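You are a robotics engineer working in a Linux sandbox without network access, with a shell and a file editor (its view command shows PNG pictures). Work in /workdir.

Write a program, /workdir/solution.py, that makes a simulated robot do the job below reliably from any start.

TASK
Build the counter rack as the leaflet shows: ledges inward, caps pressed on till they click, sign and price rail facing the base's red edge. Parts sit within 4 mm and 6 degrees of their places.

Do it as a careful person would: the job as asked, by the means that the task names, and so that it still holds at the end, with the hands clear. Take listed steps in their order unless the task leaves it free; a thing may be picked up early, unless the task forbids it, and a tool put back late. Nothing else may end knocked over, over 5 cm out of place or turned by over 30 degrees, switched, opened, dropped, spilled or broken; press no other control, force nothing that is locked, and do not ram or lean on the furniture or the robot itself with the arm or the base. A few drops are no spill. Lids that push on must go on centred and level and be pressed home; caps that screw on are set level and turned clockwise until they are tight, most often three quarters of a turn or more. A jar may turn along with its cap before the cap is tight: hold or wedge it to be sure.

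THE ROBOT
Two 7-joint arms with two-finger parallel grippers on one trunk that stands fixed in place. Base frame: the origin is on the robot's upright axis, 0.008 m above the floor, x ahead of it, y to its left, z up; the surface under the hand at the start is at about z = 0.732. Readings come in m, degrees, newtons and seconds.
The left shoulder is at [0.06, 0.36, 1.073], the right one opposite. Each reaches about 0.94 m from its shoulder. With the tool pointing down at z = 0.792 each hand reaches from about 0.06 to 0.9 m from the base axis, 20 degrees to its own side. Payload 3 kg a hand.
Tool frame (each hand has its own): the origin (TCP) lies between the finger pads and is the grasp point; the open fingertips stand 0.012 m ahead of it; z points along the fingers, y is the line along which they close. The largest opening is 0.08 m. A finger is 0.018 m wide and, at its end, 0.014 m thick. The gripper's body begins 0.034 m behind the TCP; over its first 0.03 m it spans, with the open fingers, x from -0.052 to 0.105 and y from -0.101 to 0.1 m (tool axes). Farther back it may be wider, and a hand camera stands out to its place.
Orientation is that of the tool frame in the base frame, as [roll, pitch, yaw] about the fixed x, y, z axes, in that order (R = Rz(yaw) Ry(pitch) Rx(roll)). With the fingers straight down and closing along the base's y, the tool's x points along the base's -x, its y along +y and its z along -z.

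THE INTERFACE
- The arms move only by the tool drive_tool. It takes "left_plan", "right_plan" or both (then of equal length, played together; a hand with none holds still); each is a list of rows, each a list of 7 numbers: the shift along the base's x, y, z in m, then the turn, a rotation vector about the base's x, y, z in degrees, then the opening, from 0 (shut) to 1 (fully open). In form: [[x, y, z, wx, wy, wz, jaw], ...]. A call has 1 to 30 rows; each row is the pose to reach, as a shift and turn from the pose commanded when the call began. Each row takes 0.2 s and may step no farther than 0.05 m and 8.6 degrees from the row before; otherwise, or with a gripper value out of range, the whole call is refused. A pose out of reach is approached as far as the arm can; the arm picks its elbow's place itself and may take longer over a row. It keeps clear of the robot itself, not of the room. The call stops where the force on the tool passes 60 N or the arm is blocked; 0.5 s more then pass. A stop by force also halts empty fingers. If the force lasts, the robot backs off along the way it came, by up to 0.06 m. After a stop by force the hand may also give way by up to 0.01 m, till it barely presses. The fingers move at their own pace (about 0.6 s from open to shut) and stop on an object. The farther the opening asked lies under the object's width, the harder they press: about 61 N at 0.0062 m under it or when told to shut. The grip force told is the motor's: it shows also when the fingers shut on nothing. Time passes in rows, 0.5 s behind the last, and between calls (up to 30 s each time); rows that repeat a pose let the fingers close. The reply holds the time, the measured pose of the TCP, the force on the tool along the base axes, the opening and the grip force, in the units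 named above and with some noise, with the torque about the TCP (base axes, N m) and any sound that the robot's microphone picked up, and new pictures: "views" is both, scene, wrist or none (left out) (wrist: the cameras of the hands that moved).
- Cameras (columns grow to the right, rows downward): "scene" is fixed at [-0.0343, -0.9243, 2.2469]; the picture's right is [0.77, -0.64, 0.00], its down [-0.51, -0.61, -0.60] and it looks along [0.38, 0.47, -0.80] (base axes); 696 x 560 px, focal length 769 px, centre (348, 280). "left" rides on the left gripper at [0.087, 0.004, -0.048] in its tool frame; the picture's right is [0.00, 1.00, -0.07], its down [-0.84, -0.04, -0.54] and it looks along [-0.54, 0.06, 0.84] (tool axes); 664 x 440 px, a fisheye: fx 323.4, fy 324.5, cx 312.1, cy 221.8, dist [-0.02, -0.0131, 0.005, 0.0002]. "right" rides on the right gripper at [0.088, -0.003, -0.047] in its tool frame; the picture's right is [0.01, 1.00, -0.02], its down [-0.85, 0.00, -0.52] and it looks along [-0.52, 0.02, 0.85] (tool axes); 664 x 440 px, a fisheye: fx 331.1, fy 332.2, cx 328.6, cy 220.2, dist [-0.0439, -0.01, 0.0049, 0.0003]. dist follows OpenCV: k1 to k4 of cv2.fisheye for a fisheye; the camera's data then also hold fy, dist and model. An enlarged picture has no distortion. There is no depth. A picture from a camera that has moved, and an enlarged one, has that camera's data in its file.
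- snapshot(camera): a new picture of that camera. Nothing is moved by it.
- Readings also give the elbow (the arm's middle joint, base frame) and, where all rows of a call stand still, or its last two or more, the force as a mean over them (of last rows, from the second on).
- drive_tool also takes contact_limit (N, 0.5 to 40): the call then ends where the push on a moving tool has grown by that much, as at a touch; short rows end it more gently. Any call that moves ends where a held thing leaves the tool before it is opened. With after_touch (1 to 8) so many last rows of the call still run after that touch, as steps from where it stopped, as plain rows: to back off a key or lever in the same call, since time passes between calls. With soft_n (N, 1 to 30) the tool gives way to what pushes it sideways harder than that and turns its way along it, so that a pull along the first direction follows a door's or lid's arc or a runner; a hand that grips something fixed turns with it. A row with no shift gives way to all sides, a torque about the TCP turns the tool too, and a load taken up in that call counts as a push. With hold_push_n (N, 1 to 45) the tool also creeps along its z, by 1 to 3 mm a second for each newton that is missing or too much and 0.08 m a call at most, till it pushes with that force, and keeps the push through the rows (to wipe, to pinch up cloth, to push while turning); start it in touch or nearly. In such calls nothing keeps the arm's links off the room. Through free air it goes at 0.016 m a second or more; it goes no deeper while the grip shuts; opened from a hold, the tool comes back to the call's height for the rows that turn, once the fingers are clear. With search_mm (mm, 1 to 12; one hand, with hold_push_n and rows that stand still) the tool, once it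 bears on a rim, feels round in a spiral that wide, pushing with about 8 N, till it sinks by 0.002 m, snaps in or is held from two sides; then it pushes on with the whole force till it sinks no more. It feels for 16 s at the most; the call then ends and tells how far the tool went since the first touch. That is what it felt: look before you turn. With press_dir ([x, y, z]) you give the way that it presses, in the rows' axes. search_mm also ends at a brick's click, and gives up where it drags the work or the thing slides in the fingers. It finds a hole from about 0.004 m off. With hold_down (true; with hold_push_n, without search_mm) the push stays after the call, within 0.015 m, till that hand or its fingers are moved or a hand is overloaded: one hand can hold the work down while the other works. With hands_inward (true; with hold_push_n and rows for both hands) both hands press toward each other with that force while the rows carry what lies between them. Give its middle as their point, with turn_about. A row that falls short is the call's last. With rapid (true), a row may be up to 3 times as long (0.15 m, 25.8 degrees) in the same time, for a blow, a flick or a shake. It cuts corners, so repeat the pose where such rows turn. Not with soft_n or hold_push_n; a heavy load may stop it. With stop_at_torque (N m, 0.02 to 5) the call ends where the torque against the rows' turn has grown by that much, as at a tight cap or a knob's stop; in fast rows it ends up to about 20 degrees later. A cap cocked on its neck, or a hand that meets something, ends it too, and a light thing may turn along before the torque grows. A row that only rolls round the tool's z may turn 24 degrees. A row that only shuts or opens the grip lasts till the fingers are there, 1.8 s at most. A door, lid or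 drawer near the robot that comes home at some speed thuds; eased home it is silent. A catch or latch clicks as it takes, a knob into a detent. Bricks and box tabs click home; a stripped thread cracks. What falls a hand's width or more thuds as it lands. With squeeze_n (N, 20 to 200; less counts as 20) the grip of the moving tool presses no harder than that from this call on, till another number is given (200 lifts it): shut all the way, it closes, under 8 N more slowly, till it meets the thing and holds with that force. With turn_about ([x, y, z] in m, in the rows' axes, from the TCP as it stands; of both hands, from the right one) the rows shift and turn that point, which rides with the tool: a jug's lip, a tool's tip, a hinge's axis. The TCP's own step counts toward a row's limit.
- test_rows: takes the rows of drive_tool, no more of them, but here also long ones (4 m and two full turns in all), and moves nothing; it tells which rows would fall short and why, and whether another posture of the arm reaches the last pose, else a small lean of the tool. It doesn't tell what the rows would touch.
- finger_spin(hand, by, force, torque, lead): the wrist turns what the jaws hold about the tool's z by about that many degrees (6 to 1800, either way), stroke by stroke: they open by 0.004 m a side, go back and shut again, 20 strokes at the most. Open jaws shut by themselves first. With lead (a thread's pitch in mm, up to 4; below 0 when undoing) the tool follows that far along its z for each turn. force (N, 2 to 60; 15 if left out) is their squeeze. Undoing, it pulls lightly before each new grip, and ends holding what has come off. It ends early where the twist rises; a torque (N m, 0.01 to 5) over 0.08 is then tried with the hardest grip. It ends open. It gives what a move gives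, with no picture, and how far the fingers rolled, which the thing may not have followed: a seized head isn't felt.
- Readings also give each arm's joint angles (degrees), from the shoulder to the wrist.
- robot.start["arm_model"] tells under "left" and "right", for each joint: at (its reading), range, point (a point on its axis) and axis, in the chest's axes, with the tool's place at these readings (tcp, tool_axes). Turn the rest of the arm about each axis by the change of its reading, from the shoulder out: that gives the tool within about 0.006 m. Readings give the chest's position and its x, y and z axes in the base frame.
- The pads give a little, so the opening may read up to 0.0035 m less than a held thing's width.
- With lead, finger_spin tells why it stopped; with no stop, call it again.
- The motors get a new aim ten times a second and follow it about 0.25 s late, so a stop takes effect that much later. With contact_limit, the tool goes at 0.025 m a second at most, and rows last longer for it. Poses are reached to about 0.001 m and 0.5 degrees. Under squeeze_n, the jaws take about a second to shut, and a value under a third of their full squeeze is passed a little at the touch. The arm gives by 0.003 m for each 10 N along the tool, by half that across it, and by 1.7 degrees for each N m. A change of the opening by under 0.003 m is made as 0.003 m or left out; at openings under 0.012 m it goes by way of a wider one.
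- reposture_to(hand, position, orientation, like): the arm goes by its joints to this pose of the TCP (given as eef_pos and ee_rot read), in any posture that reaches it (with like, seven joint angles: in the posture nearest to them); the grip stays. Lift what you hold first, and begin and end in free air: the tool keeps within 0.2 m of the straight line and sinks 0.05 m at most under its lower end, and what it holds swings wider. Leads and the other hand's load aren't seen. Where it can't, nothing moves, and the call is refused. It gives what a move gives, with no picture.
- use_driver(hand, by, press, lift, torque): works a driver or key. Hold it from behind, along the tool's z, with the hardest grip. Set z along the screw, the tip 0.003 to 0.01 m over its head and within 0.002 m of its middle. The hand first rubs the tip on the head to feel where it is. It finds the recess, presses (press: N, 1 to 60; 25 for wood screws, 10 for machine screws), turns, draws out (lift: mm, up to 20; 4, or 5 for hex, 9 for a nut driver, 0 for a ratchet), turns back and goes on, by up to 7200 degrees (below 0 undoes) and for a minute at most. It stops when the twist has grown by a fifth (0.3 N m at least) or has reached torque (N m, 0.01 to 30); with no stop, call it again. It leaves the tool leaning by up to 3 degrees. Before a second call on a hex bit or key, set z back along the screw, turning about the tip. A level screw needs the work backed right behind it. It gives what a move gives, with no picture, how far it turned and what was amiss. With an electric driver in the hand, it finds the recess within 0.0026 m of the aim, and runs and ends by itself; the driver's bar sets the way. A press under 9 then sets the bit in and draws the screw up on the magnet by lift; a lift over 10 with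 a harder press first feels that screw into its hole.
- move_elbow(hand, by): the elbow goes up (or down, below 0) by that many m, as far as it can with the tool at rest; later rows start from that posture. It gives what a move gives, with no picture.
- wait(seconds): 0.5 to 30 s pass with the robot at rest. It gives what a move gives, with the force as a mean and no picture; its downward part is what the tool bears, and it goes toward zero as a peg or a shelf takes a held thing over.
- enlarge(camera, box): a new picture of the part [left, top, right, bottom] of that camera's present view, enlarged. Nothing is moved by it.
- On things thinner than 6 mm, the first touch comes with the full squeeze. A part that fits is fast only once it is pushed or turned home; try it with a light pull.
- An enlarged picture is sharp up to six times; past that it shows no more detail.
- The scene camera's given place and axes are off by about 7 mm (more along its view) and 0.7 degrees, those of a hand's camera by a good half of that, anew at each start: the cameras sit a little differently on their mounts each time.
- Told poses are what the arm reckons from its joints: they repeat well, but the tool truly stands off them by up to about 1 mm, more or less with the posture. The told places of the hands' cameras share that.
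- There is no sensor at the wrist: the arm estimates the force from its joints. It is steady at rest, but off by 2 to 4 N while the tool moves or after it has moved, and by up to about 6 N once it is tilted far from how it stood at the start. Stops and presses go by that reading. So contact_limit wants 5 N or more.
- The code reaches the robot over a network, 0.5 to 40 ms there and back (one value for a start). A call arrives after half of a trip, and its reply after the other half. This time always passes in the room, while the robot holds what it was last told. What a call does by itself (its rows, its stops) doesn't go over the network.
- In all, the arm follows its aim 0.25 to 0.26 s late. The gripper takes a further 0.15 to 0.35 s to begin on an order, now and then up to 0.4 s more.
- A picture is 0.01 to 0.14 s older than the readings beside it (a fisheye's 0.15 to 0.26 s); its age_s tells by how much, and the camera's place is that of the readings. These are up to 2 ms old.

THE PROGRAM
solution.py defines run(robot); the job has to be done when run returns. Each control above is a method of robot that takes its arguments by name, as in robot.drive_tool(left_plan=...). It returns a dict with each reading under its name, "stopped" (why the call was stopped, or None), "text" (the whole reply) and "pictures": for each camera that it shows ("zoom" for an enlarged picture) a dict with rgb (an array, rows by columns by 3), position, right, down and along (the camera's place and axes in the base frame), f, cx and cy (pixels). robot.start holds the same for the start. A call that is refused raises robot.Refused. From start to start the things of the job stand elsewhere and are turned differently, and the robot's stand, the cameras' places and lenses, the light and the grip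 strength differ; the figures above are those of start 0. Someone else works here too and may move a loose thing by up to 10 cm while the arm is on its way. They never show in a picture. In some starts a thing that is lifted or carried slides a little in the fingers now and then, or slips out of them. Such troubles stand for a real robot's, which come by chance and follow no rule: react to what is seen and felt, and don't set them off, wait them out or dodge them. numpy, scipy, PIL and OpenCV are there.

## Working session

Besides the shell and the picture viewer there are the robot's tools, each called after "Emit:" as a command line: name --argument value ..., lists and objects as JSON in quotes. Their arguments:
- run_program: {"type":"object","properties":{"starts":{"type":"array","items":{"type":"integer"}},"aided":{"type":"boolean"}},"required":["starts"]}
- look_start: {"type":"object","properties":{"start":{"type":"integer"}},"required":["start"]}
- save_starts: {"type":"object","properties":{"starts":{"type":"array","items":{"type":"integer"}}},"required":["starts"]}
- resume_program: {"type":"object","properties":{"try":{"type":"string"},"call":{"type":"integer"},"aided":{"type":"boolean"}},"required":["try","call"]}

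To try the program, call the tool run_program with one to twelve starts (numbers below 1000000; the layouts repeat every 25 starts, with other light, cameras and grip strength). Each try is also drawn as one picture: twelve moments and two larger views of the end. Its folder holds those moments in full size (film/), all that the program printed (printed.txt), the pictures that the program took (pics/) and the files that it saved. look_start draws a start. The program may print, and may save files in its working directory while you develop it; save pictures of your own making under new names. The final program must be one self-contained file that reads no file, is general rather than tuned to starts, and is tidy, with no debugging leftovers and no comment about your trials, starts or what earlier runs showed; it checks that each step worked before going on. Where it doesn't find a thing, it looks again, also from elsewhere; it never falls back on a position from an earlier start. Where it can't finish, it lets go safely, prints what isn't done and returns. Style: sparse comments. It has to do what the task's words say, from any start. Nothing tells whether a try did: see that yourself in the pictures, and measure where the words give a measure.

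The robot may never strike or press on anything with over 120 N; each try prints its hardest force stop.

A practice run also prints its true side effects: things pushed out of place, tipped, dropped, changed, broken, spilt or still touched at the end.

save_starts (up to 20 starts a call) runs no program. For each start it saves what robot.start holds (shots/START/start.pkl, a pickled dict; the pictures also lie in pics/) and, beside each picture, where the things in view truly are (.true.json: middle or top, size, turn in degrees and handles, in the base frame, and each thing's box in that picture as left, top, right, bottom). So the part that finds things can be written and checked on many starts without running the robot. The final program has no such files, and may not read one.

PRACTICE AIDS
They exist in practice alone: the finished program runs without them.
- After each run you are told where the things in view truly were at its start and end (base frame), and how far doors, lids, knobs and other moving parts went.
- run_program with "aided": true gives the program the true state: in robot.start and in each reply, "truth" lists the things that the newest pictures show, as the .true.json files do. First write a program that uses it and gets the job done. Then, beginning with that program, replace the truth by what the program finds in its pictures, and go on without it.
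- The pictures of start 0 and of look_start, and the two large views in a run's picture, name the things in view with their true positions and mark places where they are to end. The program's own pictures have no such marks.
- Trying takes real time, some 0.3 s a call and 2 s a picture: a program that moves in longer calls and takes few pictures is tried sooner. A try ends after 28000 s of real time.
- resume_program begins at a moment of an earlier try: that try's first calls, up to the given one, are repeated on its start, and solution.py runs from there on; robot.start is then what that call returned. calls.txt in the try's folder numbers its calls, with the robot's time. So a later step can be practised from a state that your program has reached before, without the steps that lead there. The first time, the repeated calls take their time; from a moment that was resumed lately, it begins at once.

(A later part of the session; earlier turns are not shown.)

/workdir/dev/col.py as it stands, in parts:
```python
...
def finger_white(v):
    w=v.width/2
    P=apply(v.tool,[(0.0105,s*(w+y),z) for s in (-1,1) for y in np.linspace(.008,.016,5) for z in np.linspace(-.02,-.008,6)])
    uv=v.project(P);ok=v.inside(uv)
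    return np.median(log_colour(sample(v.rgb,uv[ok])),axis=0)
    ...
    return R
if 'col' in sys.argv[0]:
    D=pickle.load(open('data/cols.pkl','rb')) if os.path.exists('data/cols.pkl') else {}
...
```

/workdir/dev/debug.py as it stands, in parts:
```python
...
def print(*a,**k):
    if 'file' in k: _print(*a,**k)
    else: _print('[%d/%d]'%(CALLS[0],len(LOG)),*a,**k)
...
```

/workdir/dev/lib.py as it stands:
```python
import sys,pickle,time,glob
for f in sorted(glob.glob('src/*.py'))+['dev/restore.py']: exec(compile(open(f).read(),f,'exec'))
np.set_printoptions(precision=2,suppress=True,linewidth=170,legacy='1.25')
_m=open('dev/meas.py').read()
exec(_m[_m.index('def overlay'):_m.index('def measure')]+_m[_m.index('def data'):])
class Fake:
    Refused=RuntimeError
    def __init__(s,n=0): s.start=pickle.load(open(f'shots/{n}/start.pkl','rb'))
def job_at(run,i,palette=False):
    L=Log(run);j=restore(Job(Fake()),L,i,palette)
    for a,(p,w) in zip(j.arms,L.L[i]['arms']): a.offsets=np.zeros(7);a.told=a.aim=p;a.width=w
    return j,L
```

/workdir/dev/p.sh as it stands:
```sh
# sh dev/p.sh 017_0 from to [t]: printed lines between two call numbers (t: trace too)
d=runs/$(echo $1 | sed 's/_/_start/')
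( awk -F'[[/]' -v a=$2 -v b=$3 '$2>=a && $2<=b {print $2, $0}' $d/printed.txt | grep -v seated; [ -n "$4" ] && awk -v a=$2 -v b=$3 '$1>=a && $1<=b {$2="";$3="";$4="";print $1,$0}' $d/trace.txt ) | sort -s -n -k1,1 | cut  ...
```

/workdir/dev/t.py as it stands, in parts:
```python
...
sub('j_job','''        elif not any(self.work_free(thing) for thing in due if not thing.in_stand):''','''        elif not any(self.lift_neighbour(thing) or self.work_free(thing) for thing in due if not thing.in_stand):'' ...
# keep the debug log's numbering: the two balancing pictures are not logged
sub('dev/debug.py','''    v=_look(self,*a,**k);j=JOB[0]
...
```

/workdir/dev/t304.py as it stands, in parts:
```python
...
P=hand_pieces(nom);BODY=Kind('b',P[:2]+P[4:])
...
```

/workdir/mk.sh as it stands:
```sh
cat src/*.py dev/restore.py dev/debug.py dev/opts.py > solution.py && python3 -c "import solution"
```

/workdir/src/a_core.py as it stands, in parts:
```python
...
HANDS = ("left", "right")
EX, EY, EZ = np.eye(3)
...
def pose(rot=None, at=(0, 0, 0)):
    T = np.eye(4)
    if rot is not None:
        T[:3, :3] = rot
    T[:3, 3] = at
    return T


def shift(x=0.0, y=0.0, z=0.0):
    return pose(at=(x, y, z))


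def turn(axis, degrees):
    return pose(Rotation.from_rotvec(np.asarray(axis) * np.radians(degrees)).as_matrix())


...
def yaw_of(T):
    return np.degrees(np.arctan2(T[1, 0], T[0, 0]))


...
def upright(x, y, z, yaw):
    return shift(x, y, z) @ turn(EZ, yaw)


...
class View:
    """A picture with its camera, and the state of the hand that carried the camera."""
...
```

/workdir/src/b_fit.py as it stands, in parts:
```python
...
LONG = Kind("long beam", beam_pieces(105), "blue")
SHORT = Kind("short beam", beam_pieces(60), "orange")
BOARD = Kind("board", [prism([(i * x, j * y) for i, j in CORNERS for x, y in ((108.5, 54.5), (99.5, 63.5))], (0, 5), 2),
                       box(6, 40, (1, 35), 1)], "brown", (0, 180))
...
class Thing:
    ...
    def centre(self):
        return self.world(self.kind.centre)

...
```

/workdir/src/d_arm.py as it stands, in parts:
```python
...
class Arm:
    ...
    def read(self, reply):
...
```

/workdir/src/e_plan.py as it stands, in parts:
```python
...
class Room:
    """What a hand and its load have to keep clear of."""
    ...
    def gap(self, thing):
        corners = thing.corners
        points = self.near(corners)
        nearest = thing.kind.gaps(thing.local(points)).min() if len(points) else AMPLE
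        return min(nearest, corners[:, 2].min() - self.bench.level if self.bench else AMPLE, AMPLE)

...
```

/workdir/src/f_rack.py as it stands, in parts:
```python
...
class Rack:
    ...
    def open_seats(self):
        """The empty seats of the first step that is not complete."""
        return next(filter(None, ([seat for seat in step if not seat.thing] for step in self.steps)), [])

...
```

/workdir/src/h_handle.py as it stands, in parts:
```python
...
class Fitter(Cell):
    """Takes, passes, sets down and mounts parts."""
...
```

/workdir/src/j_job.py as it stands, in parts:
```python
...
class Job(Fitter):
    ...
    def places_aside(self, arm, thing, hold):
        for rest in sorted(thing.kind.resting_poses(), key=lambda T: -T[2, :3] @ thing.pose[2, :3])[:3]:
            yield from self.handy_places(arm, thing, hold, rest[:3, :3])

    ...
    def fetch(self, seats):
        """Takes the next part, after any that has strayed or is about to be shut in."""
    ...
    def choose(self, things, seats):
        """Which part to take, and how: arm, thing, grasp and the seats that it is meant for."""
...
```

Emit:
save_starts --starts '[1200,1201,1202,1203,1204,1205,1206,1207,1208,1209,1210,1211,1212,1213,1214,1215,1216,1217,1218,1219]'

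```text
shots/1200: start.pkl, pics/000_scene.true.json, pics/000_right.true.json, pics/000_left.true.json
shots/1201: start.pkl, pics/000_scene.true.json, pics/000_right.true.json, pics/000_left.true.json
shots/1202: start.pkl, pics/000_scene.true.json, pics/000_right.true.json, pics/000_left.true.json
shots/1203: start.pkl, pics/000_scene.true.json, pics/000_right.true.json, pics/000_left.true.json
shots/1204: start.pkl, pics/000_scene.true.json, pics/000_right.true.json, pics/000_left.true.json
shots/1205: start.pkl, pics/000_scene.true.json, pics/000_right.true.json, pics/000_left.true.json
shots/1206: start.pkl, pics/000_scene.true.json, pics/000_right.true.json, pics/000_left.true.json
shots/1207: start.pkl, pics/000_scene.true.json, pics/000_right.true.json, pics/000_left.true.json
shots/1208: start.pkl, pics/000_scene.true.json, pics/000_right.true.json, pics/000_left.true.json
shots/1209: start.pkl, pics/000_scene.true.json, pics/000_right.true.json, pics/000_left.true.json
shots/1210: start.pkl, pics/000_scene.true.json, pics/000_right.true.json, pics/000_left.true.json
shots/1211: start.pkl, pics/000_scene.true.json, pics/000_right.true.json, pics/000_left.true.json
shots/1212: start.pkl, pics/000_scene.true.json, pics/000_right.true.json, pics/000_left.true.json
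shots/1213: start.pkl, pics/000_scene.true.json, pics/000_right.true.json, pics/000_left.true.json
shots/1214: start.pkl, pics/000_scene.true.json, pics/000_right.true.json, pics/000_left.true.json
shots/1215: start.pkl, pics/000_scene.true.json, pics/000_right.true.json, pics/000_left.true.json
shots/1216: start.pkl, pics/000_scene.true.json, pics/000_right.true.json, pics/000_left.true.json
shots/1217: start.pkl, pics/000_scene.true.json, pics/000_right.true.json, pics/000_left.true.json
shots/1218: start.pkl, pics/000_scene.true.json, pics/000_right.true.json, pics/000_left.true.json
shots/1219: start.pkl, pics/000_scene.true.json, pics/000_right.true.json, pics/000_left.true.json
```

Emit:
save_starts --starts '[1220,1221,1222,1223,1224,1225,1226,1227,1228,1229,1230,1231,1232,1233,1234,1235,1236,1237,1238,1239]'

```text
shots/1220: start.pkl, pics/000_scene.true.json, pics/000_right.true.json, pics/000_left.true.json
shots/1221: start.pkl, pics/000_scene.true.json, pics/000_right.true.json, pics/000_left.true.json
shots/1222: start.pkl, pics/000_scene.true.json, pics/000_right.true.json, pics/000_left.true.json
shots/1223: start.pkl, pics/000_scene.true.json, pics/000_right.true.json, pics/000_left.true.json
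shots/1224: start.pkl, pics/000_scene.true.json, pics/000_right.true.json, pics/000_left.true.json
shots/1225: start.pkl, pics/000_scene.true.json, pics/000_right.true.json, pics/000_left.true.json
shots/1226: start.pkl, pics/000_scene.true.json, pics/000_right.true.json, pics/000_left.true.json
shots/1227: start.pkl, pics/000_scene.true.json, pics/000_right.true.json, pics/000_left.true.json
shots/1228: start.pkl, pics/000_scene.true.json, pics/000_right.true.json, pics/000_left.true.json
shots/1229: start.pkl, pics/000_scene.true.json, pics/000_right.true.json, pics/000_left.true.json
shots/1230: start.pkl, pics/000_scene.true.json, pics/000_right.true.json, pics/000_left.true.json
shots/1231: start.pkl, pics/000_scene.true.json, pics/000_right.true.json, pics/000_left.true.json
shots/1232: start.pkl, pics/000_scene.true.json, pics/000_right.true.json, pics/000_left.true.json
shots/1233: start.pkl, pics/000_scene.true.json, pics/000_right.true.json, pics/000_left.true.json
shots/1234: start.pkl, pics/000_scene.true.json, pics/000_right.true.json, pics/000_left.true.json
shots/1235: start.pkl, pics/000_scene.true.json, pics/000_right.true.json, pics/000_left.true.json
shots/1236: start.pkl, pics/000_scene.true.json, pics/000_right.true.json, pics/000_left.true.json
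shots/1237: start.pkl, pics/000_scene.true.json, pics/000_right.true.json, pics/000_left.true.json
shots/1238: start.pkl, pics/000_scene.true.json, pics/000_right.true.json, pics/000_left.true.json
shots/1239: start.pkl, pics/000_scene.true.json, pics/000_right.true.json, pics/000_left.true.json
```

Emit:
save_starts --starts '[1240,1241,1242,1243,1244,1245,1246,1247,1248,1249,1250,1251,1252,1253,1254,1255,1256,1257,1258,1259]'

```text
shots/1240: start.pkl, pics/000_scene.true.json, pics/000_right.true.json, pics/000_left.true.json
shots/1241: start.pkl, pics/000_scene.true.json, pics/000_right.true.json, pics/000_left.true.json
shots/1242: start.pkl, pics/000_scene.true.json, pics/000_right.true.json, pics/000_left.true.json
shots/1243: start.pkl, pics/000_scene.true.json, pics/000_right.true.json, pics/000_left.true.json
shots/1244: start.pkl, pics/000_scene.true.json, pics/000_right.true.json, pics/000_left.true.json
shots/1245: start.pkl, pics/000_scene.true.json, pics/000_right.true.json, pics/000_left.true.json
shots/1246: start.pkl, pics/000_scene.true.json, pics/000_right.true.json, pics/000_left.true.json
shots/1247: start.pkl, pics/000_scene.true.json, pics/000_right.true.json, pics/000_left.true.json
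shots/1248: start.pkl, pics/000_scene.true.json, pics/000_right.true.json, pics/000_left.true.json
shots/1249: start.pkl, pics/000_scene.true.json, pics/000_right.true.json, pics/000_left.true.json
shots/1250: start.pkl, pics/000_scene.true.json, pics/000_right.true.json, pics/000_left.true.json
shots/1251: start.pkl, pics/000_scene.true.json, pics/000_right.true.json, pics/000_left.true.json
shots/1252: start.pkl, pics/000_scene.true.json, pics/000_right.true.json, pics/000_left.true.json
shots/1253: start.pkl, pics/000_scene.true.json, pics/000_right.true.json, pics/000_left.true.json
shots/1254: start.pkl, pics/000_scene.true.json, pics/000_right.true.json, pics/000_left.true.json
shots/1255: start.pkl, pics/000_scene.true.json, pics/000_right.true.json, pics/000_left.true.json
shots/1256: start.pkl, pics/000_scene.true.json, pics/000_right.true.json, pics/000_left.true.json
shots/1257: start.pkl, pics/000_scene.true.json, pics/000_right.true.json, pics/000_left.true.json
shots/1258: start.pkl, pics/000_scene.true.json, pics/000_right.true.json, pics/000_left.true.json
shots/1259: start.pkl, pics/000_scene.true.json, pics/000_right.true.json, pics/000_left.true.json
```

Emit:
save_starts --starts '[1260,1261,1262,1263,1264,1265,1266,1267,1268,1269,1270,1271,1272,1273,1274,1275,1276,1277,1278,1279]'

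```text
shots/1260: start.pkl, pics/000_scene.true.json, pics/000_right.true.json, pics/000_left.true.json
shots/1261: start.pkl, pics/000_scene.true.json, pics/000_right.true.json, pics/000_left.true.json
shots/1262: start.pkl, pics/000_scene.true.json, pics/000_right.true.json, pics/000_left.true.json
shots/1263: start.pkl, pics/000_scene.true.json, pics/000_right.true.json, pics/000_left.true.json
shots/1264: start.pkl, pics/000_scene.true.json, pics/000_right.true.json, pics/000_left.true.json
shots/1265: start.pkl, pics/000_scene.true.json, pics/000_right.true.json, pics/000_left.true.json
shots/1266: start.pkl, pics/000_scene.true.json, pics/000_right.true.json, pics/000_left.true.json
shots/1267: start.pkl, pics/000_scene.true.json, pics/000_right.true.json, pics/000_left.true.json
shots/1268: start.pkl, pics/000_scene.true.json, pics/000_right.true.json, pics/000_left.true.json
shots/1269: start.pkl, pics/000_scene.true.json, pics/000_right.true.json, pics/000_left.true.json
shots/1270: start.pkl, pics/000_scene.true.json, pics/000_right.true.json, pics/000_left.true.json
shots/1271: start.pkl, pics/000_scene.true.json, pics/000_right.true.json, pics/000_left.true.json
shots/1272: start.pkl, pics/000_scene.true.json, pics/000_right.true.json, pics/000_left.true.json
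shots/1273: start.pkl, pics/000_scene.true.json, pics/000_right.true.json, pics/000_left.true.json
shots/1274: start.pkl, pics/000_scene.true.json, pics/000_right.true.json, pics/000_left.true.json
shots/1275: start.pkl, pics/000_scene.true.json, pics/000_right.true.json, pics/000_left.true.json
shots/1276: start.pkl, pics/000_scene.true.json, pics/000_right.true.json, pics/000_left.true.json
shots/1277: start.pkl, pics/000_scene.true.json, pics/000_right.true.json, pics/000_left.true.json
shots/1278: start.pkl, pics/000_scene.true.json, pics/000_right.true.json, pics/000_left.true.json
shots/1279: start.pkl, pics/000_scene.true.json, pics/000_right.true.json, pics/000_left.true.json
```

Emit:
save_starts --starts '[1280,1281,1282,1283,1284,1285,1286,1287,1288,1289,1290,1291,1292,1293,1294,1295,1296,1297,1298,1299]'

```text
shots/1280: start.pkl, pics/000_scene.true.json, pics/000_right.true.json, pics/000_left.true.json
shots/1281: start.pkl, pics/000_scene.true.json, pics/000_right.true.json, pics/000_left.true.json
shots/1282: start.pkl, pics/000_scene.true.json, pics/000_right.true.json, pics/000_left.true.json
shots/1283: start.pkl, pics/000_scene.true.json, pics/000_right.true.json, pics/000_left.true.json
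shots/1284: start.pkl, pics/000_scene.true.json, pics/000_right.true.json, pics/000_left.true.json
shots/1285: start.pkl, pics/000_scene.true.json, pics/000_right.true.json, pics/000_left.true.json
shots/1286: start.pkl, pics/000_scene.true.json, pics/000_right.true.json, pics/000_left.true.json
shots/1287: start.pkl, pics/000_scene.true.json, pics/000_right.true.json, pics/000_left.true.json
shots/1288: start.pkl, pics/000_scene.true.json, pics/000_right.true.json, pics/000_left.true.json
shots/1289: start.pkl, pics/000_scene.true.json, pics/000_right.true.json, pics/000_left.true.json
shots/1290: start.pkl, pics/000_scene.true.json, pics/000_right.true.json, pics/000_left.true.json
shots/1291: start.pkl, pics/000_scene.true.json, pics/000_right.true.json, pics/000_left.true.json
shots/1292: start.pkl, pics/000_scene.true.json, pics/000_right.true.json, pics/000_left.true.json
shots/1293: start.pkl, pics/000_scene.true.json, pics/000_right.true.json, pics/000_left.true.json
shots/1294: start.pkl, pics/000_scene.true.json, pics/000_right.true.json, pics/000_left.true.json
shots/1295: start.pkl, pics/000_scene.true.json, pics/000_right.true.json, pics/000_left.true.json
shots/1296: start.pkl, pics/000_scene.true.json, pics/000_right.true.json, pics/000_left.true.json
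shots/1297: start.pkl, pics/000_scene.true.json, pics/000_right.true.json, pics/000_left.true.json
shots/1298: start.pkl, pics/000_scene.true.json, pics/000_right.true.json, pics/000_left.true.json
shots/1299: start.pkl, pics/000_scene.true.json, pics/000_right.true.json, pics/000_left.true.json
```

```bash
cd /workdir && export OMP_NUM_THREADS=1; cat > dev/tails.py <<'E'
exec(open('dev/col.py').read().replace("'col' in","'zzz' in"))
rows=[];names=[]
for n in sorted(map(int,os.listdir('shots'))):
    R=Fake(n)
    for h in HANDS:
        a=Arm(R,h);v=View(R.start['pictures'][h],h,a.pose,a.width);g=np.float32(v.rgb[40:330,130:530]).mean(2)
        hp=np.abs(g-cv2.GaussianBlur(g,(0,0),1));s1=np.hypot(*np.gradient(cv2.GaussianBlur(g,(0,0),.5)));s2=np.hypot(*np.gradient(cv2.GaussianBlur(g,(0,0),2)))
        rows.append([*finger_white(v)[:2],np.log(np.median(g)),np.percentile(hp,25),np.percentile(s1,99.5)/np.percentile(s2,99.5),(v.rgb.max(2)>252).mean(),np.percentile(g,.5)]);names.append('%d%s'%(n,h[0]))
A=np.array(rows)
for k,nm in enumerate(['red','blue','bright','grain','sharp','clip','black']):
    o=np.argsort(A[:,k]);print(nm,'med %.2f sd %.2f'%(np.median(A[:,k]),A[:,k].std()),*['%s:%.2f'%(names[i],A[i,k]) for i in o[:6]],'|',*['%s:%.2f'%(names[i],A[i,k]) for i in o[-6:]])
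print(len(A))
E
python3 dev/tails.py
```

```text
red med 0.04 sd 0.05 315l:-0.33 101l:-0.08 1278l:-0.07 1236l:-0.07 1272r:-0.07 1263r:-0.06 | 1222r:0.14 1022l:0.14 302r:0.14 6l:0.15 1012r:0.16 6r:0.16
blue med -0.12 sd 0.05 303r:-0.27 1065l:-0.27 1267l:-0.25 33l:-0.25 1207r:-0.24 26l:-0.24 | 1282r:0.00 84l:0.01 1233r:0.01 126r:0.01 1289l:0.03 315l:0.07
bright med 4.72 sd 0.14 1264l:4.30 6l:4.35 21l:4.41 1280r:4.43 176l:4.45 1270l:4.45 | 1244l:5.04 1277r:5.04 84r:5.05 1299l:5.09 1205r:5.09 1278r:5.15
grain med 0.52 sd 0.17 302r:0.22 1003r:0.22 1291r:0.24 1040l:0.25 134l:0.25 1238l:0.25 | 111r:0.93 1276r:0.94 1286r:0.95 8r:0.97 1290r:1.11 33r:1.34
sharp med 1.98 sd 0.20 1227l:1.47 1202l:1.50 312l:1.54 1239l:1.55 1295l:1.57 129r:1.60 | 1004l:2.43 1286l:2.44 1280l:2.55 1207l:2.56 1231l:2.64 103l:2.70
clip med 0.00 sd 0.03 1298l:0.00 100l:0.00 1281l:0.00 127r:0.00 129l:0.00 129r:0.00 | 111l:0.13 33l:0.14 1278r:0.15 1019l:0.15 1006l:0.16 312r:0.17
black med 30.00 sd 7.33 1295r:14.00 151r:16.67 159r:16.67 1280r:17.00 1245r:17.00 1286r:17.33 | 104l:47.33 303l:47.67 33l:48.67 1222l:49.00 1299l:51.33 1244l:52.33
388
```

```bash
cd /workdir && cat dev/opts.py; sh mk.sh && echo ok
```

```text
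ok
```

Emit:
run_program --starts '[315,318,1264,1278,1227,1290,1006]'

```text
start 315: the program ran to its end; ended at 1556 s after 1048 calls; force stops 0; side effects: none; picture: runs/052_start315/film.png
truly, at the start (base frame, m): shelf board middle [0.717, 0.386, 0.754], turned -4.0 degrees; yellow header sign middle [0.934, 0.215, 0.788], turned -109.0 degrees; green price rail middle [0.885, 0.232, 0.767], turned 71.0 degrees; shelf board middle [0.697, 0.188, 0.754], turned -9.0 degrees; counter rack base middle [0.773, -0.055, 0.757], turned -99.0 degrees; long beam middle [0.615, -0.066, 0.748], turned -78.0 degrees; long beam middle [0.542, -0.073, 0.748], turned -95.0 degrees; short beam middle [0.798, -0.232, 0.748], turned -13.0 degrees; short beam middle [0.786, -0.27, 0.748], turned -10.0 degrees; short beam middle [0.8, -0.322, 0.748], turned 8.0 degrees; long beam middle [0.624, -0.347, 0.748], turned -85.0 degrees; long beam middle [0.557, -0.354, 0.748], turned -83.0 degrees; short beam middle [0.821, -0.368, 0.748], turned -2.0 degrees; rack post middle [0.841, -0.448, 0.837], turned 89.0 degrees; rack post middle [0.786, -0.447, 0.837], turned -1.0 degrees; rack post middle [0.851, -0.51, 0.837], turned -3.0 degrees
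truly, at the end (base frame, m): shelf board middle [0.67, -0.034, 0.818], turned -99.0 degrees; yellow header sign middle [0.738, -0.045, 0.936], turned -99.0 degrees; green price rail middle [0.6, -0.025, 0.915], turned -99.0 degrees; shelf board middle [0.67, -0.034, 0.91], turned 81.0 degrees; counter rack base middle [0.669, -0.035, 0.757], turned -99.0 degrees; long beam middle [0.735, -0.044, 0.809], turned 81.0 degrees; long beam middle [0.605, -0.024, 0.809], turned -99.0 degrees; short beam middle [0.653, -0.145, 0.809], turned -9.0 degrees; short beam middle [0.687, 0.076, 0.809], turned 171.0 degrees; short beam middle [0.652, -0.145, 0.902], turned -9.0 degrees; long beam middle [0.735, -0.044, 0.902], turned 81.0 degrees; long beam middle [0.605, -0.025, 0.902], turned -99.0 degrees; short beam middle [0.687, 0.076, 0.902], turned 171.0 degrees; rack post middle [0.753, 0.067, 0.837], turned 171.0 degrees; rack post middle [0.622, 0.087, 0.837], turned -99.0 degrees; rack post middle [0.718, -0.156, 0.837], turned 81.0 degrees
                                                                                                                                                                                                                                                                                                                                                                                                                                                                                                                                                                                                                                                                                                                                                                                                                                                                                                                                                                                                                                                                                                                                                                                                                                                                                                                                                                                             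                                                                                                                                                                                                                                                                                                                                                                                                                                                                                                                                                                                                                                                                                                                                                                                                                                                                                                                                                                                                                                                                                                                                                                            
real 1778 cpu 211 mem 410

start 318: the program ran to its end; ended at 1767 s after 1226 calls; force stops 0; side effects: none; picture: runs/052_start318/film.png
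truly, at the start (base frame, m): shelf board middle [0.625, 0.489, 0.752], turned 10.0 degrees; yellow header sign middle [0.863, 0.348, 0.785], turned -89.0 degrees; green price rail middle [0.815, 0.347, 0.765], turned -89.0 degrees; shelf board middle [0.641, 0.259, 0.752], turned 8.0 degrees; counter rack base middle [0.751, 0.04, 0.756], turned -74.0 degrees; long beam middle [0.597, -0.023, 0.747], turned -107.0 degrees; long beam middle [0.551, 0.019, 0.747], turned -90.0 degrees; short beam middle [0.83, -0.111, 0.747], turned 5.0 degrees; short beam middle [0.812, -0.179, 0.747], turned 7.0 degrees; short beam middle [0.816, -0.21, 0.747], turned 10.0 degrees; long beam middle [0.645, -0.276, 0.747], turned -99.0 degrees; long beam middle [0.57, -0.283, 0.747], turned -93.0 degrees; short beam middle [0.774, -0.254, 0.747], turned 8.0 degrees; rack post middle [0.86, -0.297, 0.831], turned 91.0 degrees; rack post middle [0.808, -0.297, 0.831], turned 1.0 degrees; rack post middle [0.871, -0.355, 0.831], turned -1.0 degrees
truly, at the end (base frame, m): shelf board middle [0.655, -0.02, 0.9], turned 106.0 degrees; yellow header sign middle [0.717, -0.002, 0.924], turned -74.0 degrees; green price rail middle [0.592, -0.039, 0.905], turned -74.0 degrees; shelf board middle [0.655, -0.02, 0.813], turned 106.0 degrees; counter rack base middle [0.654, -0.02, 0.756], turned -74.0 degrees; long beam middle [0.596, -0.038, 0.892], turned -74.0 degrees; long beam middle [0.715, -0.003, 0.805], turned 106.0 degrees; short beam middle [0.626, 0.081, 0.805], turned -164.0 degrees; short beam middle [0.685, -0.121, 0.805], turned 16.0 degrees; short beam middle [0.685, -0.121, 0.892], turned 16.0 degrees; long beam middle [0.714, -0.003, 0.892], turned 106.0 degrees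; long beam middle [0.595, -0.037, 0.805], turned -74.0 degrees; short beam middle [0.626, 0.081, 0.892], turned -164.0 degrees; rack post middle [0.685, 0.099, 0.831], turned -164.0 degrees; rack post middle [0.745, -0.104, 0.831], turned 106.0 degrees; rack post middle [0.565, 0.065, 0.831], turned -74.0 degrees
                                                                                                                                                                                                                                                                                                                                                                                                                                                                                                                                                                                                                                                                                                                                                                                                                                                                                                                                                                                                                                                                                                                                                                                                                                                                                                                                                                                                                                                                                                                                                                                                                                                                                                                                                                                                                                                                                                                                                                                                                                                                                                                                                                    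                                                                                                                                                                                                                                                                                                                                                                                                     
real 1977 cpu 205 mem 450

start 1264: the program ran to its end; ended at 1461 s after 1028 calls; force stops 0; side effects: none; picture: runs/052_start1264/film.png
truly, at the start (base frame, m): shelf board middle [0.62, 0.502, 0.751], turned 20.0 degrees; yellow header sign middle [0.863, 0.39, 0.784], turned -99.0 degrees; green price rail middle [0.814, 0.398, 0.764], turned -99.0 degrees; shelf board middle [0.632, 0.331, 0.751], turned 8.0 degrees; counter rack base middle [0.79, 0.101, 0.754], turned -83.0 degrees; long beam middle [0.65, 0.05, 0.745], turned -84.0 degrees; long beam middle [0.566, 0.086, 0.745], turned -98.0 degrees; short beam middle [0.793, -0.072, 0.745], turned 13.0 degrees; short beam middle [0.814, -0.112, 0.745], turned 13.0 degrees; short beam middle [0.834, -0.167, 0.745], turned 0.0 degrees; long beam middle [0.67, -0.177, 0.745], turned -76.0 degrees; long beam middle [0.608, -0.229, 0.745], turned -67.0 degrees; short beam middle [0.801, -0.219, 0.745], turned 6.0 degrees; rack post middle [0.912, -0.266, 0.832], turned 80.0 degrees; rack post middle [0.858, -0.257, 0.832], turned -10.0 degrees; rack post middle [0.911, -0.327, 0.832], turned -10.0 degrees
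truly, at the end (base frame, m): shelf board middle [0.629, 0.032, 0.813], turned 97.0 degrees; yellow header sign middle [0.697, 0.04, 0.929], turned -83.0 degrees; green price rail middle [0.561, 0.022, 0.909], turned -83.0 degrees; shelf board middle [0.629, 0.032, 0.904], turned 97.0 degrees; counter rack base middle [0.629, 0.031, 0.754], turned -83.0 degrees; long beam middle [0.566, 0.023, 0.895], turned -83.0 degrees; long beam middle [0.566, 0.023, 0.805], turned -83.0 degrees; short beam middle [0.642, -0.078, 0.805], turned 7.0 degrees; short beam middle [0.617, 0.14, 0.805], turned -173.0 degrees; short beam middle [0.643, -0.077, 0.896], turned 7.0 degrees; long beam middle [0.694, 0.038, 0.805], turned 97.0 degrees; long beam middle [0.693, 0.039, 0.895], turned 97.0 degrees; short beam middle [0.617, 0.14, 0.895], turned -173.0 degrees; rack post middle [0.681, 0.148, 0.832], turned -173.0 degrees; rack post middle [0.578, -0.086, 0.832], turned 7.0 degrees; rack post middle [0.552, 0.133, 0.832], turned -83.0 degrees
                                                                                                                                                                                                                                                                                                                                                                                                                                                                                                                                                                                                                                                                                                                                                                                                                                                                                                                                                                                                                                                                                                                                                                                                                                                                                                                                                                                                     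                                                                                                                                                                                                                                                                                                                                                                                                                                                                                                                                                                                                                                                                                                                                                                                                                                                                                                                                                                                                                                                                                                                                                                    
real 1711 cpu 174 mem 421

start 1278: the program ran to its end; ended at 1564 s after 1068 calls; force stops 0; side effects: none; picture: runs/052_start1278/film.png
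truly, at the start (base frame, m): shelf board middle [0.66, 0.443, 0.754], turned 2.0 degrees; yellow header sign middle [0.875, 0.352, 0.787], turned -89.0 degrees; green price rail middle [0.826, 0.351, 0.767], turned -89.0 degrees; shelf board middle [0.672, 0.265, 0.754], turned 1.0 degrees; counter rack base middle [0.776, 0.047, 0.758], turned -90.0 degrees; long beam middle [0.582, 0.04, 0.749], turned -88.0 degrees; long beam middle [0.629, 0.053, 0.749], turned -91.0 degrees; short beam middle [0.817, -0.123, 0.749], turned -11.0 degrees; short beam middle [0.789, -0.193, 0.749], turned -4.0 degrees; short beam middle [0.817, -0.242, 0.749], turned -15.0 degrees; long beam middle [0.608, -0.228, 0.749], turned -91.0 degrees; long beam middle [0.564, -0.192, 0.749], turned -88.0 degrees; short beam middle [0.769, -0.297, 0.749], turned -4.0 degrees; rack post middle [0.846, -0.367, 0.834], turned 74.0 degrees; rack post middle [0.795, -0.353, 0.834], turned -16.0 degrees; rack post middle [0.839, -0.427, 0.834], turned -16.0 degrees
truly, at the end (base frame, m): shelf board middle [0.635, 0.027, 0.816], turned 90.0 degrees; yellow header sign middle [0.702, 0.026, 0.929], turned -90.0 degrees; green price rail middle [0.567, 0.026, 0.909], turned -90.0 degrees; shelf board middle [0.634, 0.026, 0.904], turned 90.0 degrees; counter rack base middle [0.634, 0.027, 0.758], turned -90.0 degrees; long beam middle [0.572, 0.027, 0.808], turned -90.0 degrees; long beam middle [0.698, 0.027, 0.808], turned 90.0 degrees; short beam middle [0.635, -0.081, 0.896], turned 0.0 degrees; short beam middle [0.635, -0.081, 0.808], turned 0.0 degrees; short beam middle [0.636, 0.134, 0.896], turned -180.0 degrees; long beam middle [0.698, 0.027, 0.896], turned 90.0 degrees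; long beam middle [0.572, 0.027, 0.896], turned -90.0 degrees; short beam middle [0.636, 0.134, 0.808], turned -180.0 degrees; rack post middle [0.699, 0.135, 0.834], turned 180.0 degrees; rack post middle [0.571, 0.135, 0.834], turned -90.0 degrees; rack post middle [0.699, -0.082, 0.834], turned 90.0 degrees
                                                                                                                                                                                                                                                                                                                                                                                                                                                                                                                                                                                                                                                                                                                                                                                                                                                                                                                                                                                                                                                                                                                                                                                                                                                                                                                                                                                                                                                                                                                                                                                                                                                                                                                                                                                                                                                                                                                                                                                                                                                                                                                                                                       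                                                                                                                                                                                                                                                                                                                                                                                                  
real 1761 cpu 172 mem 460

start 1227: the program ran to its end; ended at 1537 s after 1063 calls; force stops 0; side effects: none; picture: runs/052_start1227/film.png
truly, at the start (base frame, m): shelf board middle [0.624, 0.457, 0.753], turned -9.0 degrees; yellow header sign middle [0.881, 0.363, 0.785], turned 57.0 degrees; green price rail middle [0.841, 0.389, 0.766], turned 57.0 degrees; shelf board middle [0.655, 0.269, 0.753], turned 5.0 degrees; counter rack base middle [0.752, 0.039, 0.756], turned -76.0 degrees; long beam middle [0.626, 0.004, 0.748], turned -78.0 degrees; long beam middle [0.556, 0.076, 0.748], turned -93.0 degrees; short beam middle [0.81, -0.122, 0.748], turned -2.0 degrees; short beam middle [0.787, -0.166, 0.748], turned 7.0 degrees; short beam middle [0.827, -0.221, 0.748], turned 7.0 degrees; long beam middle [0.619, -0.276, 0.748], turned -95.0 degrees; long beam middle [0.579, -0.251, 0.748], turned -91.0 degrees; short beam middle [0.801, -0.275, 0.748], turned 15.0 degrees; rack post middle [0.882, -0.322, 0.831], turned 89.0 degrees; rack post middle [0.83, -0.32, 0.831], turned -1.0 degrees; rack post middle [0.891, -0.38, 0.831], turned -4.0 degrees
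truly, at the end (base frame, m): shelf board middle [0.649, -0.006, 0.9], turned -76.0 degrees; yellow header sign middle [0.713, 0.01, 0.924], turned -76.0 degrees; green price rail middle [0.585, -0.022, 0.905], turned -76.0 degrees; shelf board middle [0.649, -0.007, 0.813], turned 104.0 degrees; counter rack base middle [0.649, -0.006, 0.756], turned -76.0 degrees; long beam middle [0.59, -0.021, 0.892], turned -76.0 degrees; long beam middle [0.59, -0.021, 0.805], turned -76.0 degrees; short beam middle [0.624, 0.095, 0.805], turned -166.0 degrees; short beam middle [0.675, -0.108, 0.805], turned 14.0 degrees; short beam middle [0.675, -0.107, 0.892], turned 14.0 degrees; long beam middle [0.709, 0.009, 0.805], turned 104.0 degrees; long beam middle [0.709, 0.009, 0.892], turned 104.0 degrees; short beam middle [0.624, 0.095, 0.892], turned -166.0 degrees; rack post middle [0.684, 0.112, 0.831], turned -166.0 degrees; rack post middle [0.736, -0.093, 0.831], turned 104.0 degrees; rack post middle [0.563, 0.081, 0.831], turned -76.0 degrees
                                                                                                                                                                                                                                                                                                                                                                                                                                                                                                                                                                                                                                                                                                                                                                                                                                                                                                                                                                                                                                                                                                                                                                                                                                                                                                                                                                                         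                                                                                                                                                                                                                                                                                                                                                                                                                                                                                                                                                                                                                                                                                                                                                                                                                                                                                                                                                                                                                                                                                                                                                                                
real 1744 cpu 165 mem 439

start 1290: the program ran to its end; ended at 1536 s after 1021 calls; force stops 0; side effects: none; picture: runs/052_start1290/film.png
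truly, at the start (base frame, m): shelf board middle [0.718, 0.385, 0.754], turned -4.0 degrees; yellow header sign middle [0.934, 0.215, 0.788], turned -109.0 degrees; green price rail middle [0.886, 0.231, 0.767], turned 71.0 degrees; shelf board middle [0.697, 0.187, 0.754], turned -9.0 degrees; counter rack base middle [0.773, -0.055, 0.757], turned -99.0 degrees; long beam middle [0.615, -0.067, 0.748], turned -78.0 degrees; long beam middle [0.542, -0.074, 0.748], turned -95.0 degrees; short beam middle [0.798, -0.233, 0.748], turned -13.0 degrees; short beam middle [0.786, -0.27, 0.748], turned -10.0 degrees; short beam middle [0.8, -0.323, 0.748], turned 8.0 degrees; long beam middle [0.624, -0.348, 0.748], turned -85.0 degrees; long beam middle [0.557, -0.355, 0.748], turned -83.0 degrees; short beam middle [0.821, -0.368, 0.748], turned -2.0 degrees; rack post middle [0.841, -0.449, 0.837], turned 89.0 degrees; rack post middle [0.786, -0.448, 0.837], turned -1.0 degrees; rack post middle [0.851, -0.51, 0.837], turned -3.0 degrees
truly, at the end (base frame, m): shelf board middle [0.67, -0.035, 0.818], turned -99.0 degrees; yellow header sign middle [0.739, -0.045, 0.936], turned -99.0 degrees; green price rail middle [0.601, -0.024, 0.915], turned -99.0 degrees; shelf board middle [0.67, -0.035, 0.91], turned 81.0 degrees; counter rack base middle [0.67, -0.035, 0.757], turned -99.0 degrees; long beam middle [0.736, -0.044, 0.809], turned 81.0 degrees; long beam middle [0.605, -0.025, 0.809], turned -99.0 degrees; short beam middle [0.653, -0.146, 0.809], turned -9.0 degrees; short beam middle [0.688, 0.076, 0.809], turned 171.0 degrees; short beam middle [0.688, 0.075, 0.902], turned 171.0 degrees; long beam middle [0.736, -0.045, 0.902], turned 81.0 degrees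; long beam middle [0.606, -0.025, 0.902], turned -99.0 degrees; short beam middle [0.653, -0.145, 0.902], turned -9.0 degrees; rack post middle [0.754, 0.066, 0.837], turned 171.0 degrees; rack post middle [0.587, -0.136, 0.837], turned -9.0 degrees; rack post middle [0.719, -0.157, 0.837], turned 81.0 degrees
                                                                                                                                                                                                                                                                                                                                                                                                                                                                                                                                                                                                                                                                                                                                                                                                                                                                                                                                                                                                                                                                                                                                                                                                                                                                                                                                                                                                                                                                                                                                                                                                                                                                                                                                                                                                                                                                                                                                                                                                                                                                                                                                                                       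                                                                                                                                                                                                                                                                                                                                                                                                  
real 1801 cpu 192 mem 416

start 1006: the program ran to its end; ended at 1486 s after 1040 calls; force stops 0; side effects: none; picture: runs/052_start1006/film.png
truly, at the start (base frame, m): shelf board middle [0.648, 0.441, 0.759], turned 9.0 degrees; yellow header sign middle [0.856, 0.336, 0.792], turned 94.0 degrees; green price rail middle [0.807, 0.333, 0.772], turned -86.0 degrees; shelf board middle [0.665, 0.275, 0.759], turned 2.0 degrees; counter rack base middle [0.749, 0.031, 0.762], turned -82.0 degrees; long beam middle [0.617, 0.008, 0.753], turned -87.0 degrees; long beam middle [0.565, 0.085, 0.753], turned -93.0 degrees; short beam middle [0.877, -0.132, 0.753], turned -6.0 degrees; short beam middle [0.82, -0.183, 0.753], turned 13.0 degrees; short beam middle [0.856, -0.22, 0.753], turned 3.0 degrees; long beam middle [0.655, -0.221, 0.753], turned -87.0 degrees; long beam middle [0.59, -0.285, 0.753], turned -101.0 degrees; short beam middle [0.821, -0.277, 0.753], turned 6.0 degrees; rack post middle [0.832, -0.344, 0.839], turned 86.0 degrees; rack post middle [0.779, -0.339, 0.839], turned -4.0 degrees; rack post middle [0.837, -0.403, 0.839], turned 0.0 degrees
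truly, at the end (base frame, m): shelf board middle [0.644, -0.001, 0.909], turned 98.0 degrees; yellow header sign middle [0.711, 0.009, 0.934], turned -82.0 degrees; green price rail middle [0.578, -0.01, 0.914], turned -82.0 degrees; shelf board middle [0.644, -0.001, 0.82], turned 98.0 degrees; counter rack base middle [0.644, -0.001, 0.762], turned -82.0 degrees; long beam middle [0.582, -0.009, 0.812], turned -82.0 degrees; long beam middle [0.707, 0.009, 0.812], turned 98.0 degrees; short beam middle [0.63, 0.106, 0.812], turned -172.0 degrees; short beam middle [0.66, -0.107, 0.812], turned 8.0 degrees; short beam middle [0.66, -0.107, 0.901], turned 8.0 degrees; long beam middle [0.707, 0.009, 0.901], turned 98.0 degrees; long beam middle [0.582, -0.01, 0.901], turned -82.0 degrees; short beam middle [0.63, 0.106, 0.901], turned -172.0 degrees; rack post middle [0.723, -0.099, 0.839], turned 98.0 degrees; rack post middle [0.597, -0.117, 0.839], turned 8.0 degrees; rack post middle [0.566, 0.097, 0.839], turned -82.0 degrees
                                                                                                                                                                                                                                                                                                                                                                                                                                                                                                                                                                                                                                                                                                                                                                                                                                                                                                                                                                                                                                                                                                                                                                                                                                                                                                                                                                                                    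                                                                                                                                                                                                                                                                                                                                                                                                                                                                                                                                                                                                                                                                                                                                                                                                                                                                                                                                                                                                                                                                                                                                                                     
real 1696 cpu 164 mem 407
```

```bash
cd /workdir; cat dev/s.sh; for d in runs/052_*; do echo "== $d"; grep -h "Setback\|built\|Not done\|gains\|rake\|LEANT\|touch\|straighten\|thud" $d/printed.txt | cut -c1-140; done; W=150 sh dev/p.sh 052_318 340 900 | grep "take\|set down\|mount\|pass\|hunt"
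```

```text
# summary of a run: sh dev/s.sh 016
for d in runs/$1_start*; do echo "== $d seated $(grep -c seated $d/printed.txt) $(grep 'seated sign' $d/printed.txt | tail -1 | grep -o 'tilt.*')"; grep -E "Setback|touch|pressed F|LEANT|Error|Trouble:|DROP|pass|rake|built|Not done" $d/printed.txt | grep -v "rail stands other" | cut -c1-${W:-90} | head -${2:-20}; done
== runs/052_start1006
[1/0] gains [0.92 1.   0.93]
[2/0] gains [0.94 1.   0.93]
[144/32] Setback: a short beam is not where it was
[1040/210] The rack is built.
== runs/052_start1227
[1/0] gains [1.   1.   0.98]
[2/0] gains [0.99 1.   1.02]
[477/97] Setback: a long beam stands otherwise than it seemed
[692/143] Setback: a long beam stands otherwise than it seemed
[1027/207] straighten left [ 0.    0.   60.77]
[1063/211] The rack is built.
== runs/052_start1264
[1/0] gains [1.08 1.   0.98]
[2/0] gains [1.05 1.   0.99]
[1028/202] The rack is built.
== runs/052_start1278
[1/0] gains [1.02 1.   0.93]
[2/0] gains [0.98 1.   0.88]
[398/82]    touch 1 0 [0.1 0.4 1.5] [-0.82 -7.2  -0.  ]
[836/174] Setback: a cap is not where it was
[972/200] Setback: a price rail stands otherwise than it seemed
[1043/215] straighten left [-13.74   0.    61.96]
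[1068/219] The rack is built.
== runs/052_start1290
[1/0] gains [1.06 1.   1.02]
[2/0] gains [1.07 1.   0.95]
[625/136]   HEARD ['heard: thud']
[625/136] Setback: a board slipped out of the fingers
[853/182] rake price rail [-34.55  11.74   0.  ] [0.9  0.23 0.79] [ 0.47 -0.16 -0.87] [-0.82  0.28 -0.5 ] 1.0
[908/192] Setback: a price rail is not where it was
[952/203] rake price rail [-25.29   9.09   0.  ] [0.89 0.23 0.79] [ 0.32 -0.12 -0.94] [-0.88  0.32 -0.34] 0.7
[1021/216] The rack is built.
== runs/052_start315
[1/0] gains [1.44 1.   0.86]
[2/0] gains [1.02 1.   1.02]
[809/170] rake price rail [-34.52  11.64   0.  ] [0.9  0.23 0.79] [ 0.47 -0.16 -0.87] [-0.82  0.28 -0.5 ] 1.0
[824/172] Setback: a price rail is not where it was
[929/198] Setback: a price rail is not where it was
[979/209] rake price rail [-25.81   8.16   0.  ] [0.89 0.23 0.79] [ 0.33 -0.1  -0.94] [-0.9   0.28 -0.34] 0.7
[1048/222] The rack is built.
== runs/052_start318
[1/0] gains [0.95 1.   1.1 ]
[2/0] gains [1.   1.   1.07]
[752/154] Setback: a cap is not where it was
[891/189] Setback: a cap slipped out of the fingers
[1188/246] straighten left [-13.53   0.    61.14]
[1226/250] The rack is built.
[356/69] take short beam right [ 0.69 -0.48  0.75] 0 [-36.28   0.    27.85] [-0.34  0.   -0.94]
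[370/70] mount lower right beam right
[394/78] take short beam right [ 0.71 -0.51  0.75] 0 [-36.28   0.    27.85] [-0.34  0.   -0.94]
[403/79] mount lower left beam right
[438/89] take long beam right [ 0.57 -0.28  0.75] 0 [19.7   0.   24.43] [ 0.5  -0.   -0.87]
[447/90] mount lower front beam right
[474/98] take long beam right [ 0.67 -0.44  0.75] 0 [19.7   0.   24.43] [ 0.5  -0.   -0.87]
[483/99] mount lower rear beam right
[515/107] take board left [0.64 0.26 0.74] 0 [ 0.    0.   28.27] [ 0.  0. -1.]
[528/108] mount lower board left
[570/118] take short beam right [ 0.77 -0.26  0.75] 0 [24.17  0.   20.53] [ 0.  0. -1.]
[584/119] mount upper left beam right
[609/125] take short beam right [ 0.82 -0.21  0.75] 0 [-18.37   0.    20.53] [ 0.  0. -1.]
[621/126] mount upper right beam right
[638/132] take long beam right [ 0.64 -0.28  0.75] 0 [-21.99   0.    20.43] [-0.17  0.   -0.98]
[649/133] mount upper rear beam right
[673/139] take long beam right [ 0.66 -0.39  0.75] 0 [23.2   0.   20.53] [ 0.  0. -1.]
[682/140] mount upper front beam right
[704/146] take board left [0.63 0.49 0.74] 0 [ 0.    0.   28.27] [ 0.  0. -1.]
[715/147] mount upper board left
[743/153] take cap right [ 0.71 -0.32  0.74] 0 [ 0.    0.   15.22] [ 0.  0. -1.]
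[767/158]    hunt cap 0.47 0.11 [ 0.67 -0.12  0.75] 88 low -0.9
[779/161]    hunt cap 0.48 0.15 [ 0.66 -0.12  0.75] 116 low 1.9
[851/181]    hunt cap 0.99 0.17 [ 0.65 -0.35  0.74] 1 low -0.4
[862/184]    hunt cap 0.93 0.37 [ 0.65 -0.35  0.74] 1 low -0.4
[880/188] take cap right [ 0.65 -0.35  0.74] 1 [ 0.    0.   15.22] [ 0.  0. -1.]
[890/189] mount cap 1 right
```

View /workdir/runs/052_start318/film.png

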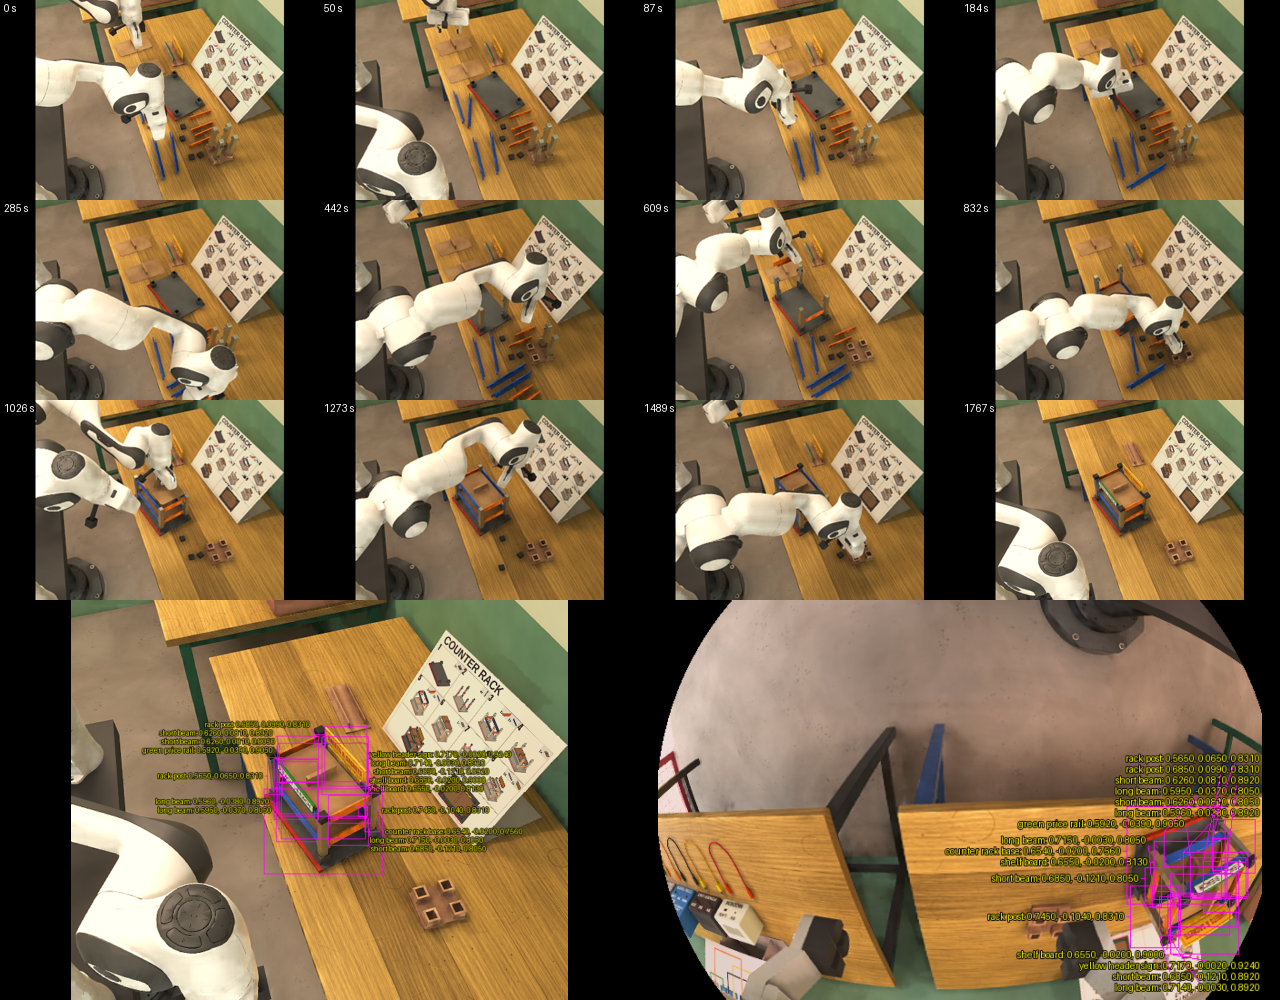

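```bash
cd /workdir && export OMP_NUM_THREADS=1; cat > dev/t.py <<'E'
exec(open('dev/lib.py').read())
j,L=job_at('052_318',124)
print([s.name for s in j.rack.open_seats()])
s=next(t for t in j.loose if t.kind is SHORT);lb=min((t for t in j.loose if t.kind is LONG),key=lambda t:t.centre[1]);print(lb.centre,yaw_of(lb.pose))
for roll in (90,-90):
    T=upright(.694,-.401,0,15)@turn(EX,roll);s.pose=T;c=s.corners;s.pose=shift(*(np.array([.694,-.401])-(c.min(0)+c.max(0))[:2]/2),j.bench.level-c[:,2].min())@T
    print('gap',Room([s]).gap(lb)*1e3)
    def take(arm,thing,grasp):
        print('TAKE',arm.hand,thing.kind.name,grasp.tool[:3,3]);P=next(j.places_aside(arm,thing,grasp));print(P[:2,3],yaw_of(P));old=thing.pose;thing.pose=P;print(j.choose([s],j.rack.open_seats()));thing.pose=old
    j.take=take;j.deliver=lambda *a:0;t0=time.time();j.fetch(j.rack.open_seats());print(time.time()-t0)
E
python3 dev/t.py 2>&1 | cut -c1-200; sed -n 645,652p runs/044_start318/calls.txt
```

```text
['upper right beam']
[ 0.66 -0.39  0.75] -164.97767452879307
gap -0.28846154
   costs [[99]]
   costs [[99]]
TAKE right long beam [0.03 0.   0.02]
[ 0.67 -0.51] 180.0
   costs [[99]]
[<__main__.Arm object at 0x7f4474179810>, <__main__.Thing object at 0x7f4474532990>, Grasp(tool=array([[-1.  , -0.  ,  0.  ,  0.03],
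       [-0.  ,  0.  , -1.  ,  0.02],
       [ 0.  , -1.  , -0.  ,  0.  ],
       [ 0.  ,  0.  ,  0.  ,  1.  ]]), grip=array([[-1.  , -0.  ,  0.  ,  0.03],
       [-0.  ,  0.  , -1.  ,  0.  ],
       [-0.  , -1.  , -0.  ,  0.02],
       [ 0.  ,  0.  ,  0.  ,  1.  ]]), width=0.002706856102548621, cost=0.7475124212683184), [<__main__.Seat object at 0x7f4471e66b50>]]
58.1924352645874
gap 2.5801048
   costs [[99]]
   costs [[99]]
TAKE right long beam [0.05 0.   0.02]
[ 0.67 -0.51] 180.0
   costs [[99]]
[<__main__.Arm object at 0x7f4474179810>, <__main__.Thing object at 0x7f4474532990>, Grasp(tool=array([[-0.97, -0.  , -0.26,  0.03],
       [-0.26,  0.  ,  0.97, -0.01],
       [ 0.  ,  1.  , -0.  ,  0.01],
       [ 0.  ,  0.  ,  0.  ,  1.  ]]), grip=array([[-0.97, -0.26,  0.  ,  0.03],
       [-0.  ,  0.  ,  1.  , -0.01],
       [-0.26,  0.97, -0.  ,  0.01],
       [ 0.  ,  0.  ,  0.  ,  1.  ]]), width=0.023201623736131008, cost=0.8653451504834881), [<__main__.Seat object at 0x7f4471e66b50>]]
157.80935835838318
645 977.4 s drive_tool
646 979.9 s drive_tool
647 980.9 s wait
648 980.9 s enlarge
649 980.9 s enlarge
650 999.5 s drive_tool
651 1001.9 s drive_tool
652 1003.1 s move_elbow
```

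```bash
cd /workdir && cat > dev/opts.py <<'E'
RESUME=('052_318',124)
_restore=restore
def restore(j,L,i):
    _restore(j,L,i)
    s=next(t for t in j.loose if t.kind is SHORT);s.pose=upright(.69,-.42,j.bench.level,15);s.lost=True
    lb=max((t for t in j.loose if t.kind is LONG),key=lambda t:t.centre[1]);lb.lost=True;lb.taken_from=lb.pose.copy();j.doubtful=True
_mount=Fitter.mount
def _m(self,arm,seat,sym):
    _mount(self,arm,seat,sym)
    if seat.kind is BOARD: raise SystemExit
Fitter.mount=_m
_b=Job.build
def _bb(self):
    try: return _b(self)
    except SystemExit: return False
Job.build=_bb
E
sh mk.sh
```

```text
(no output)
```

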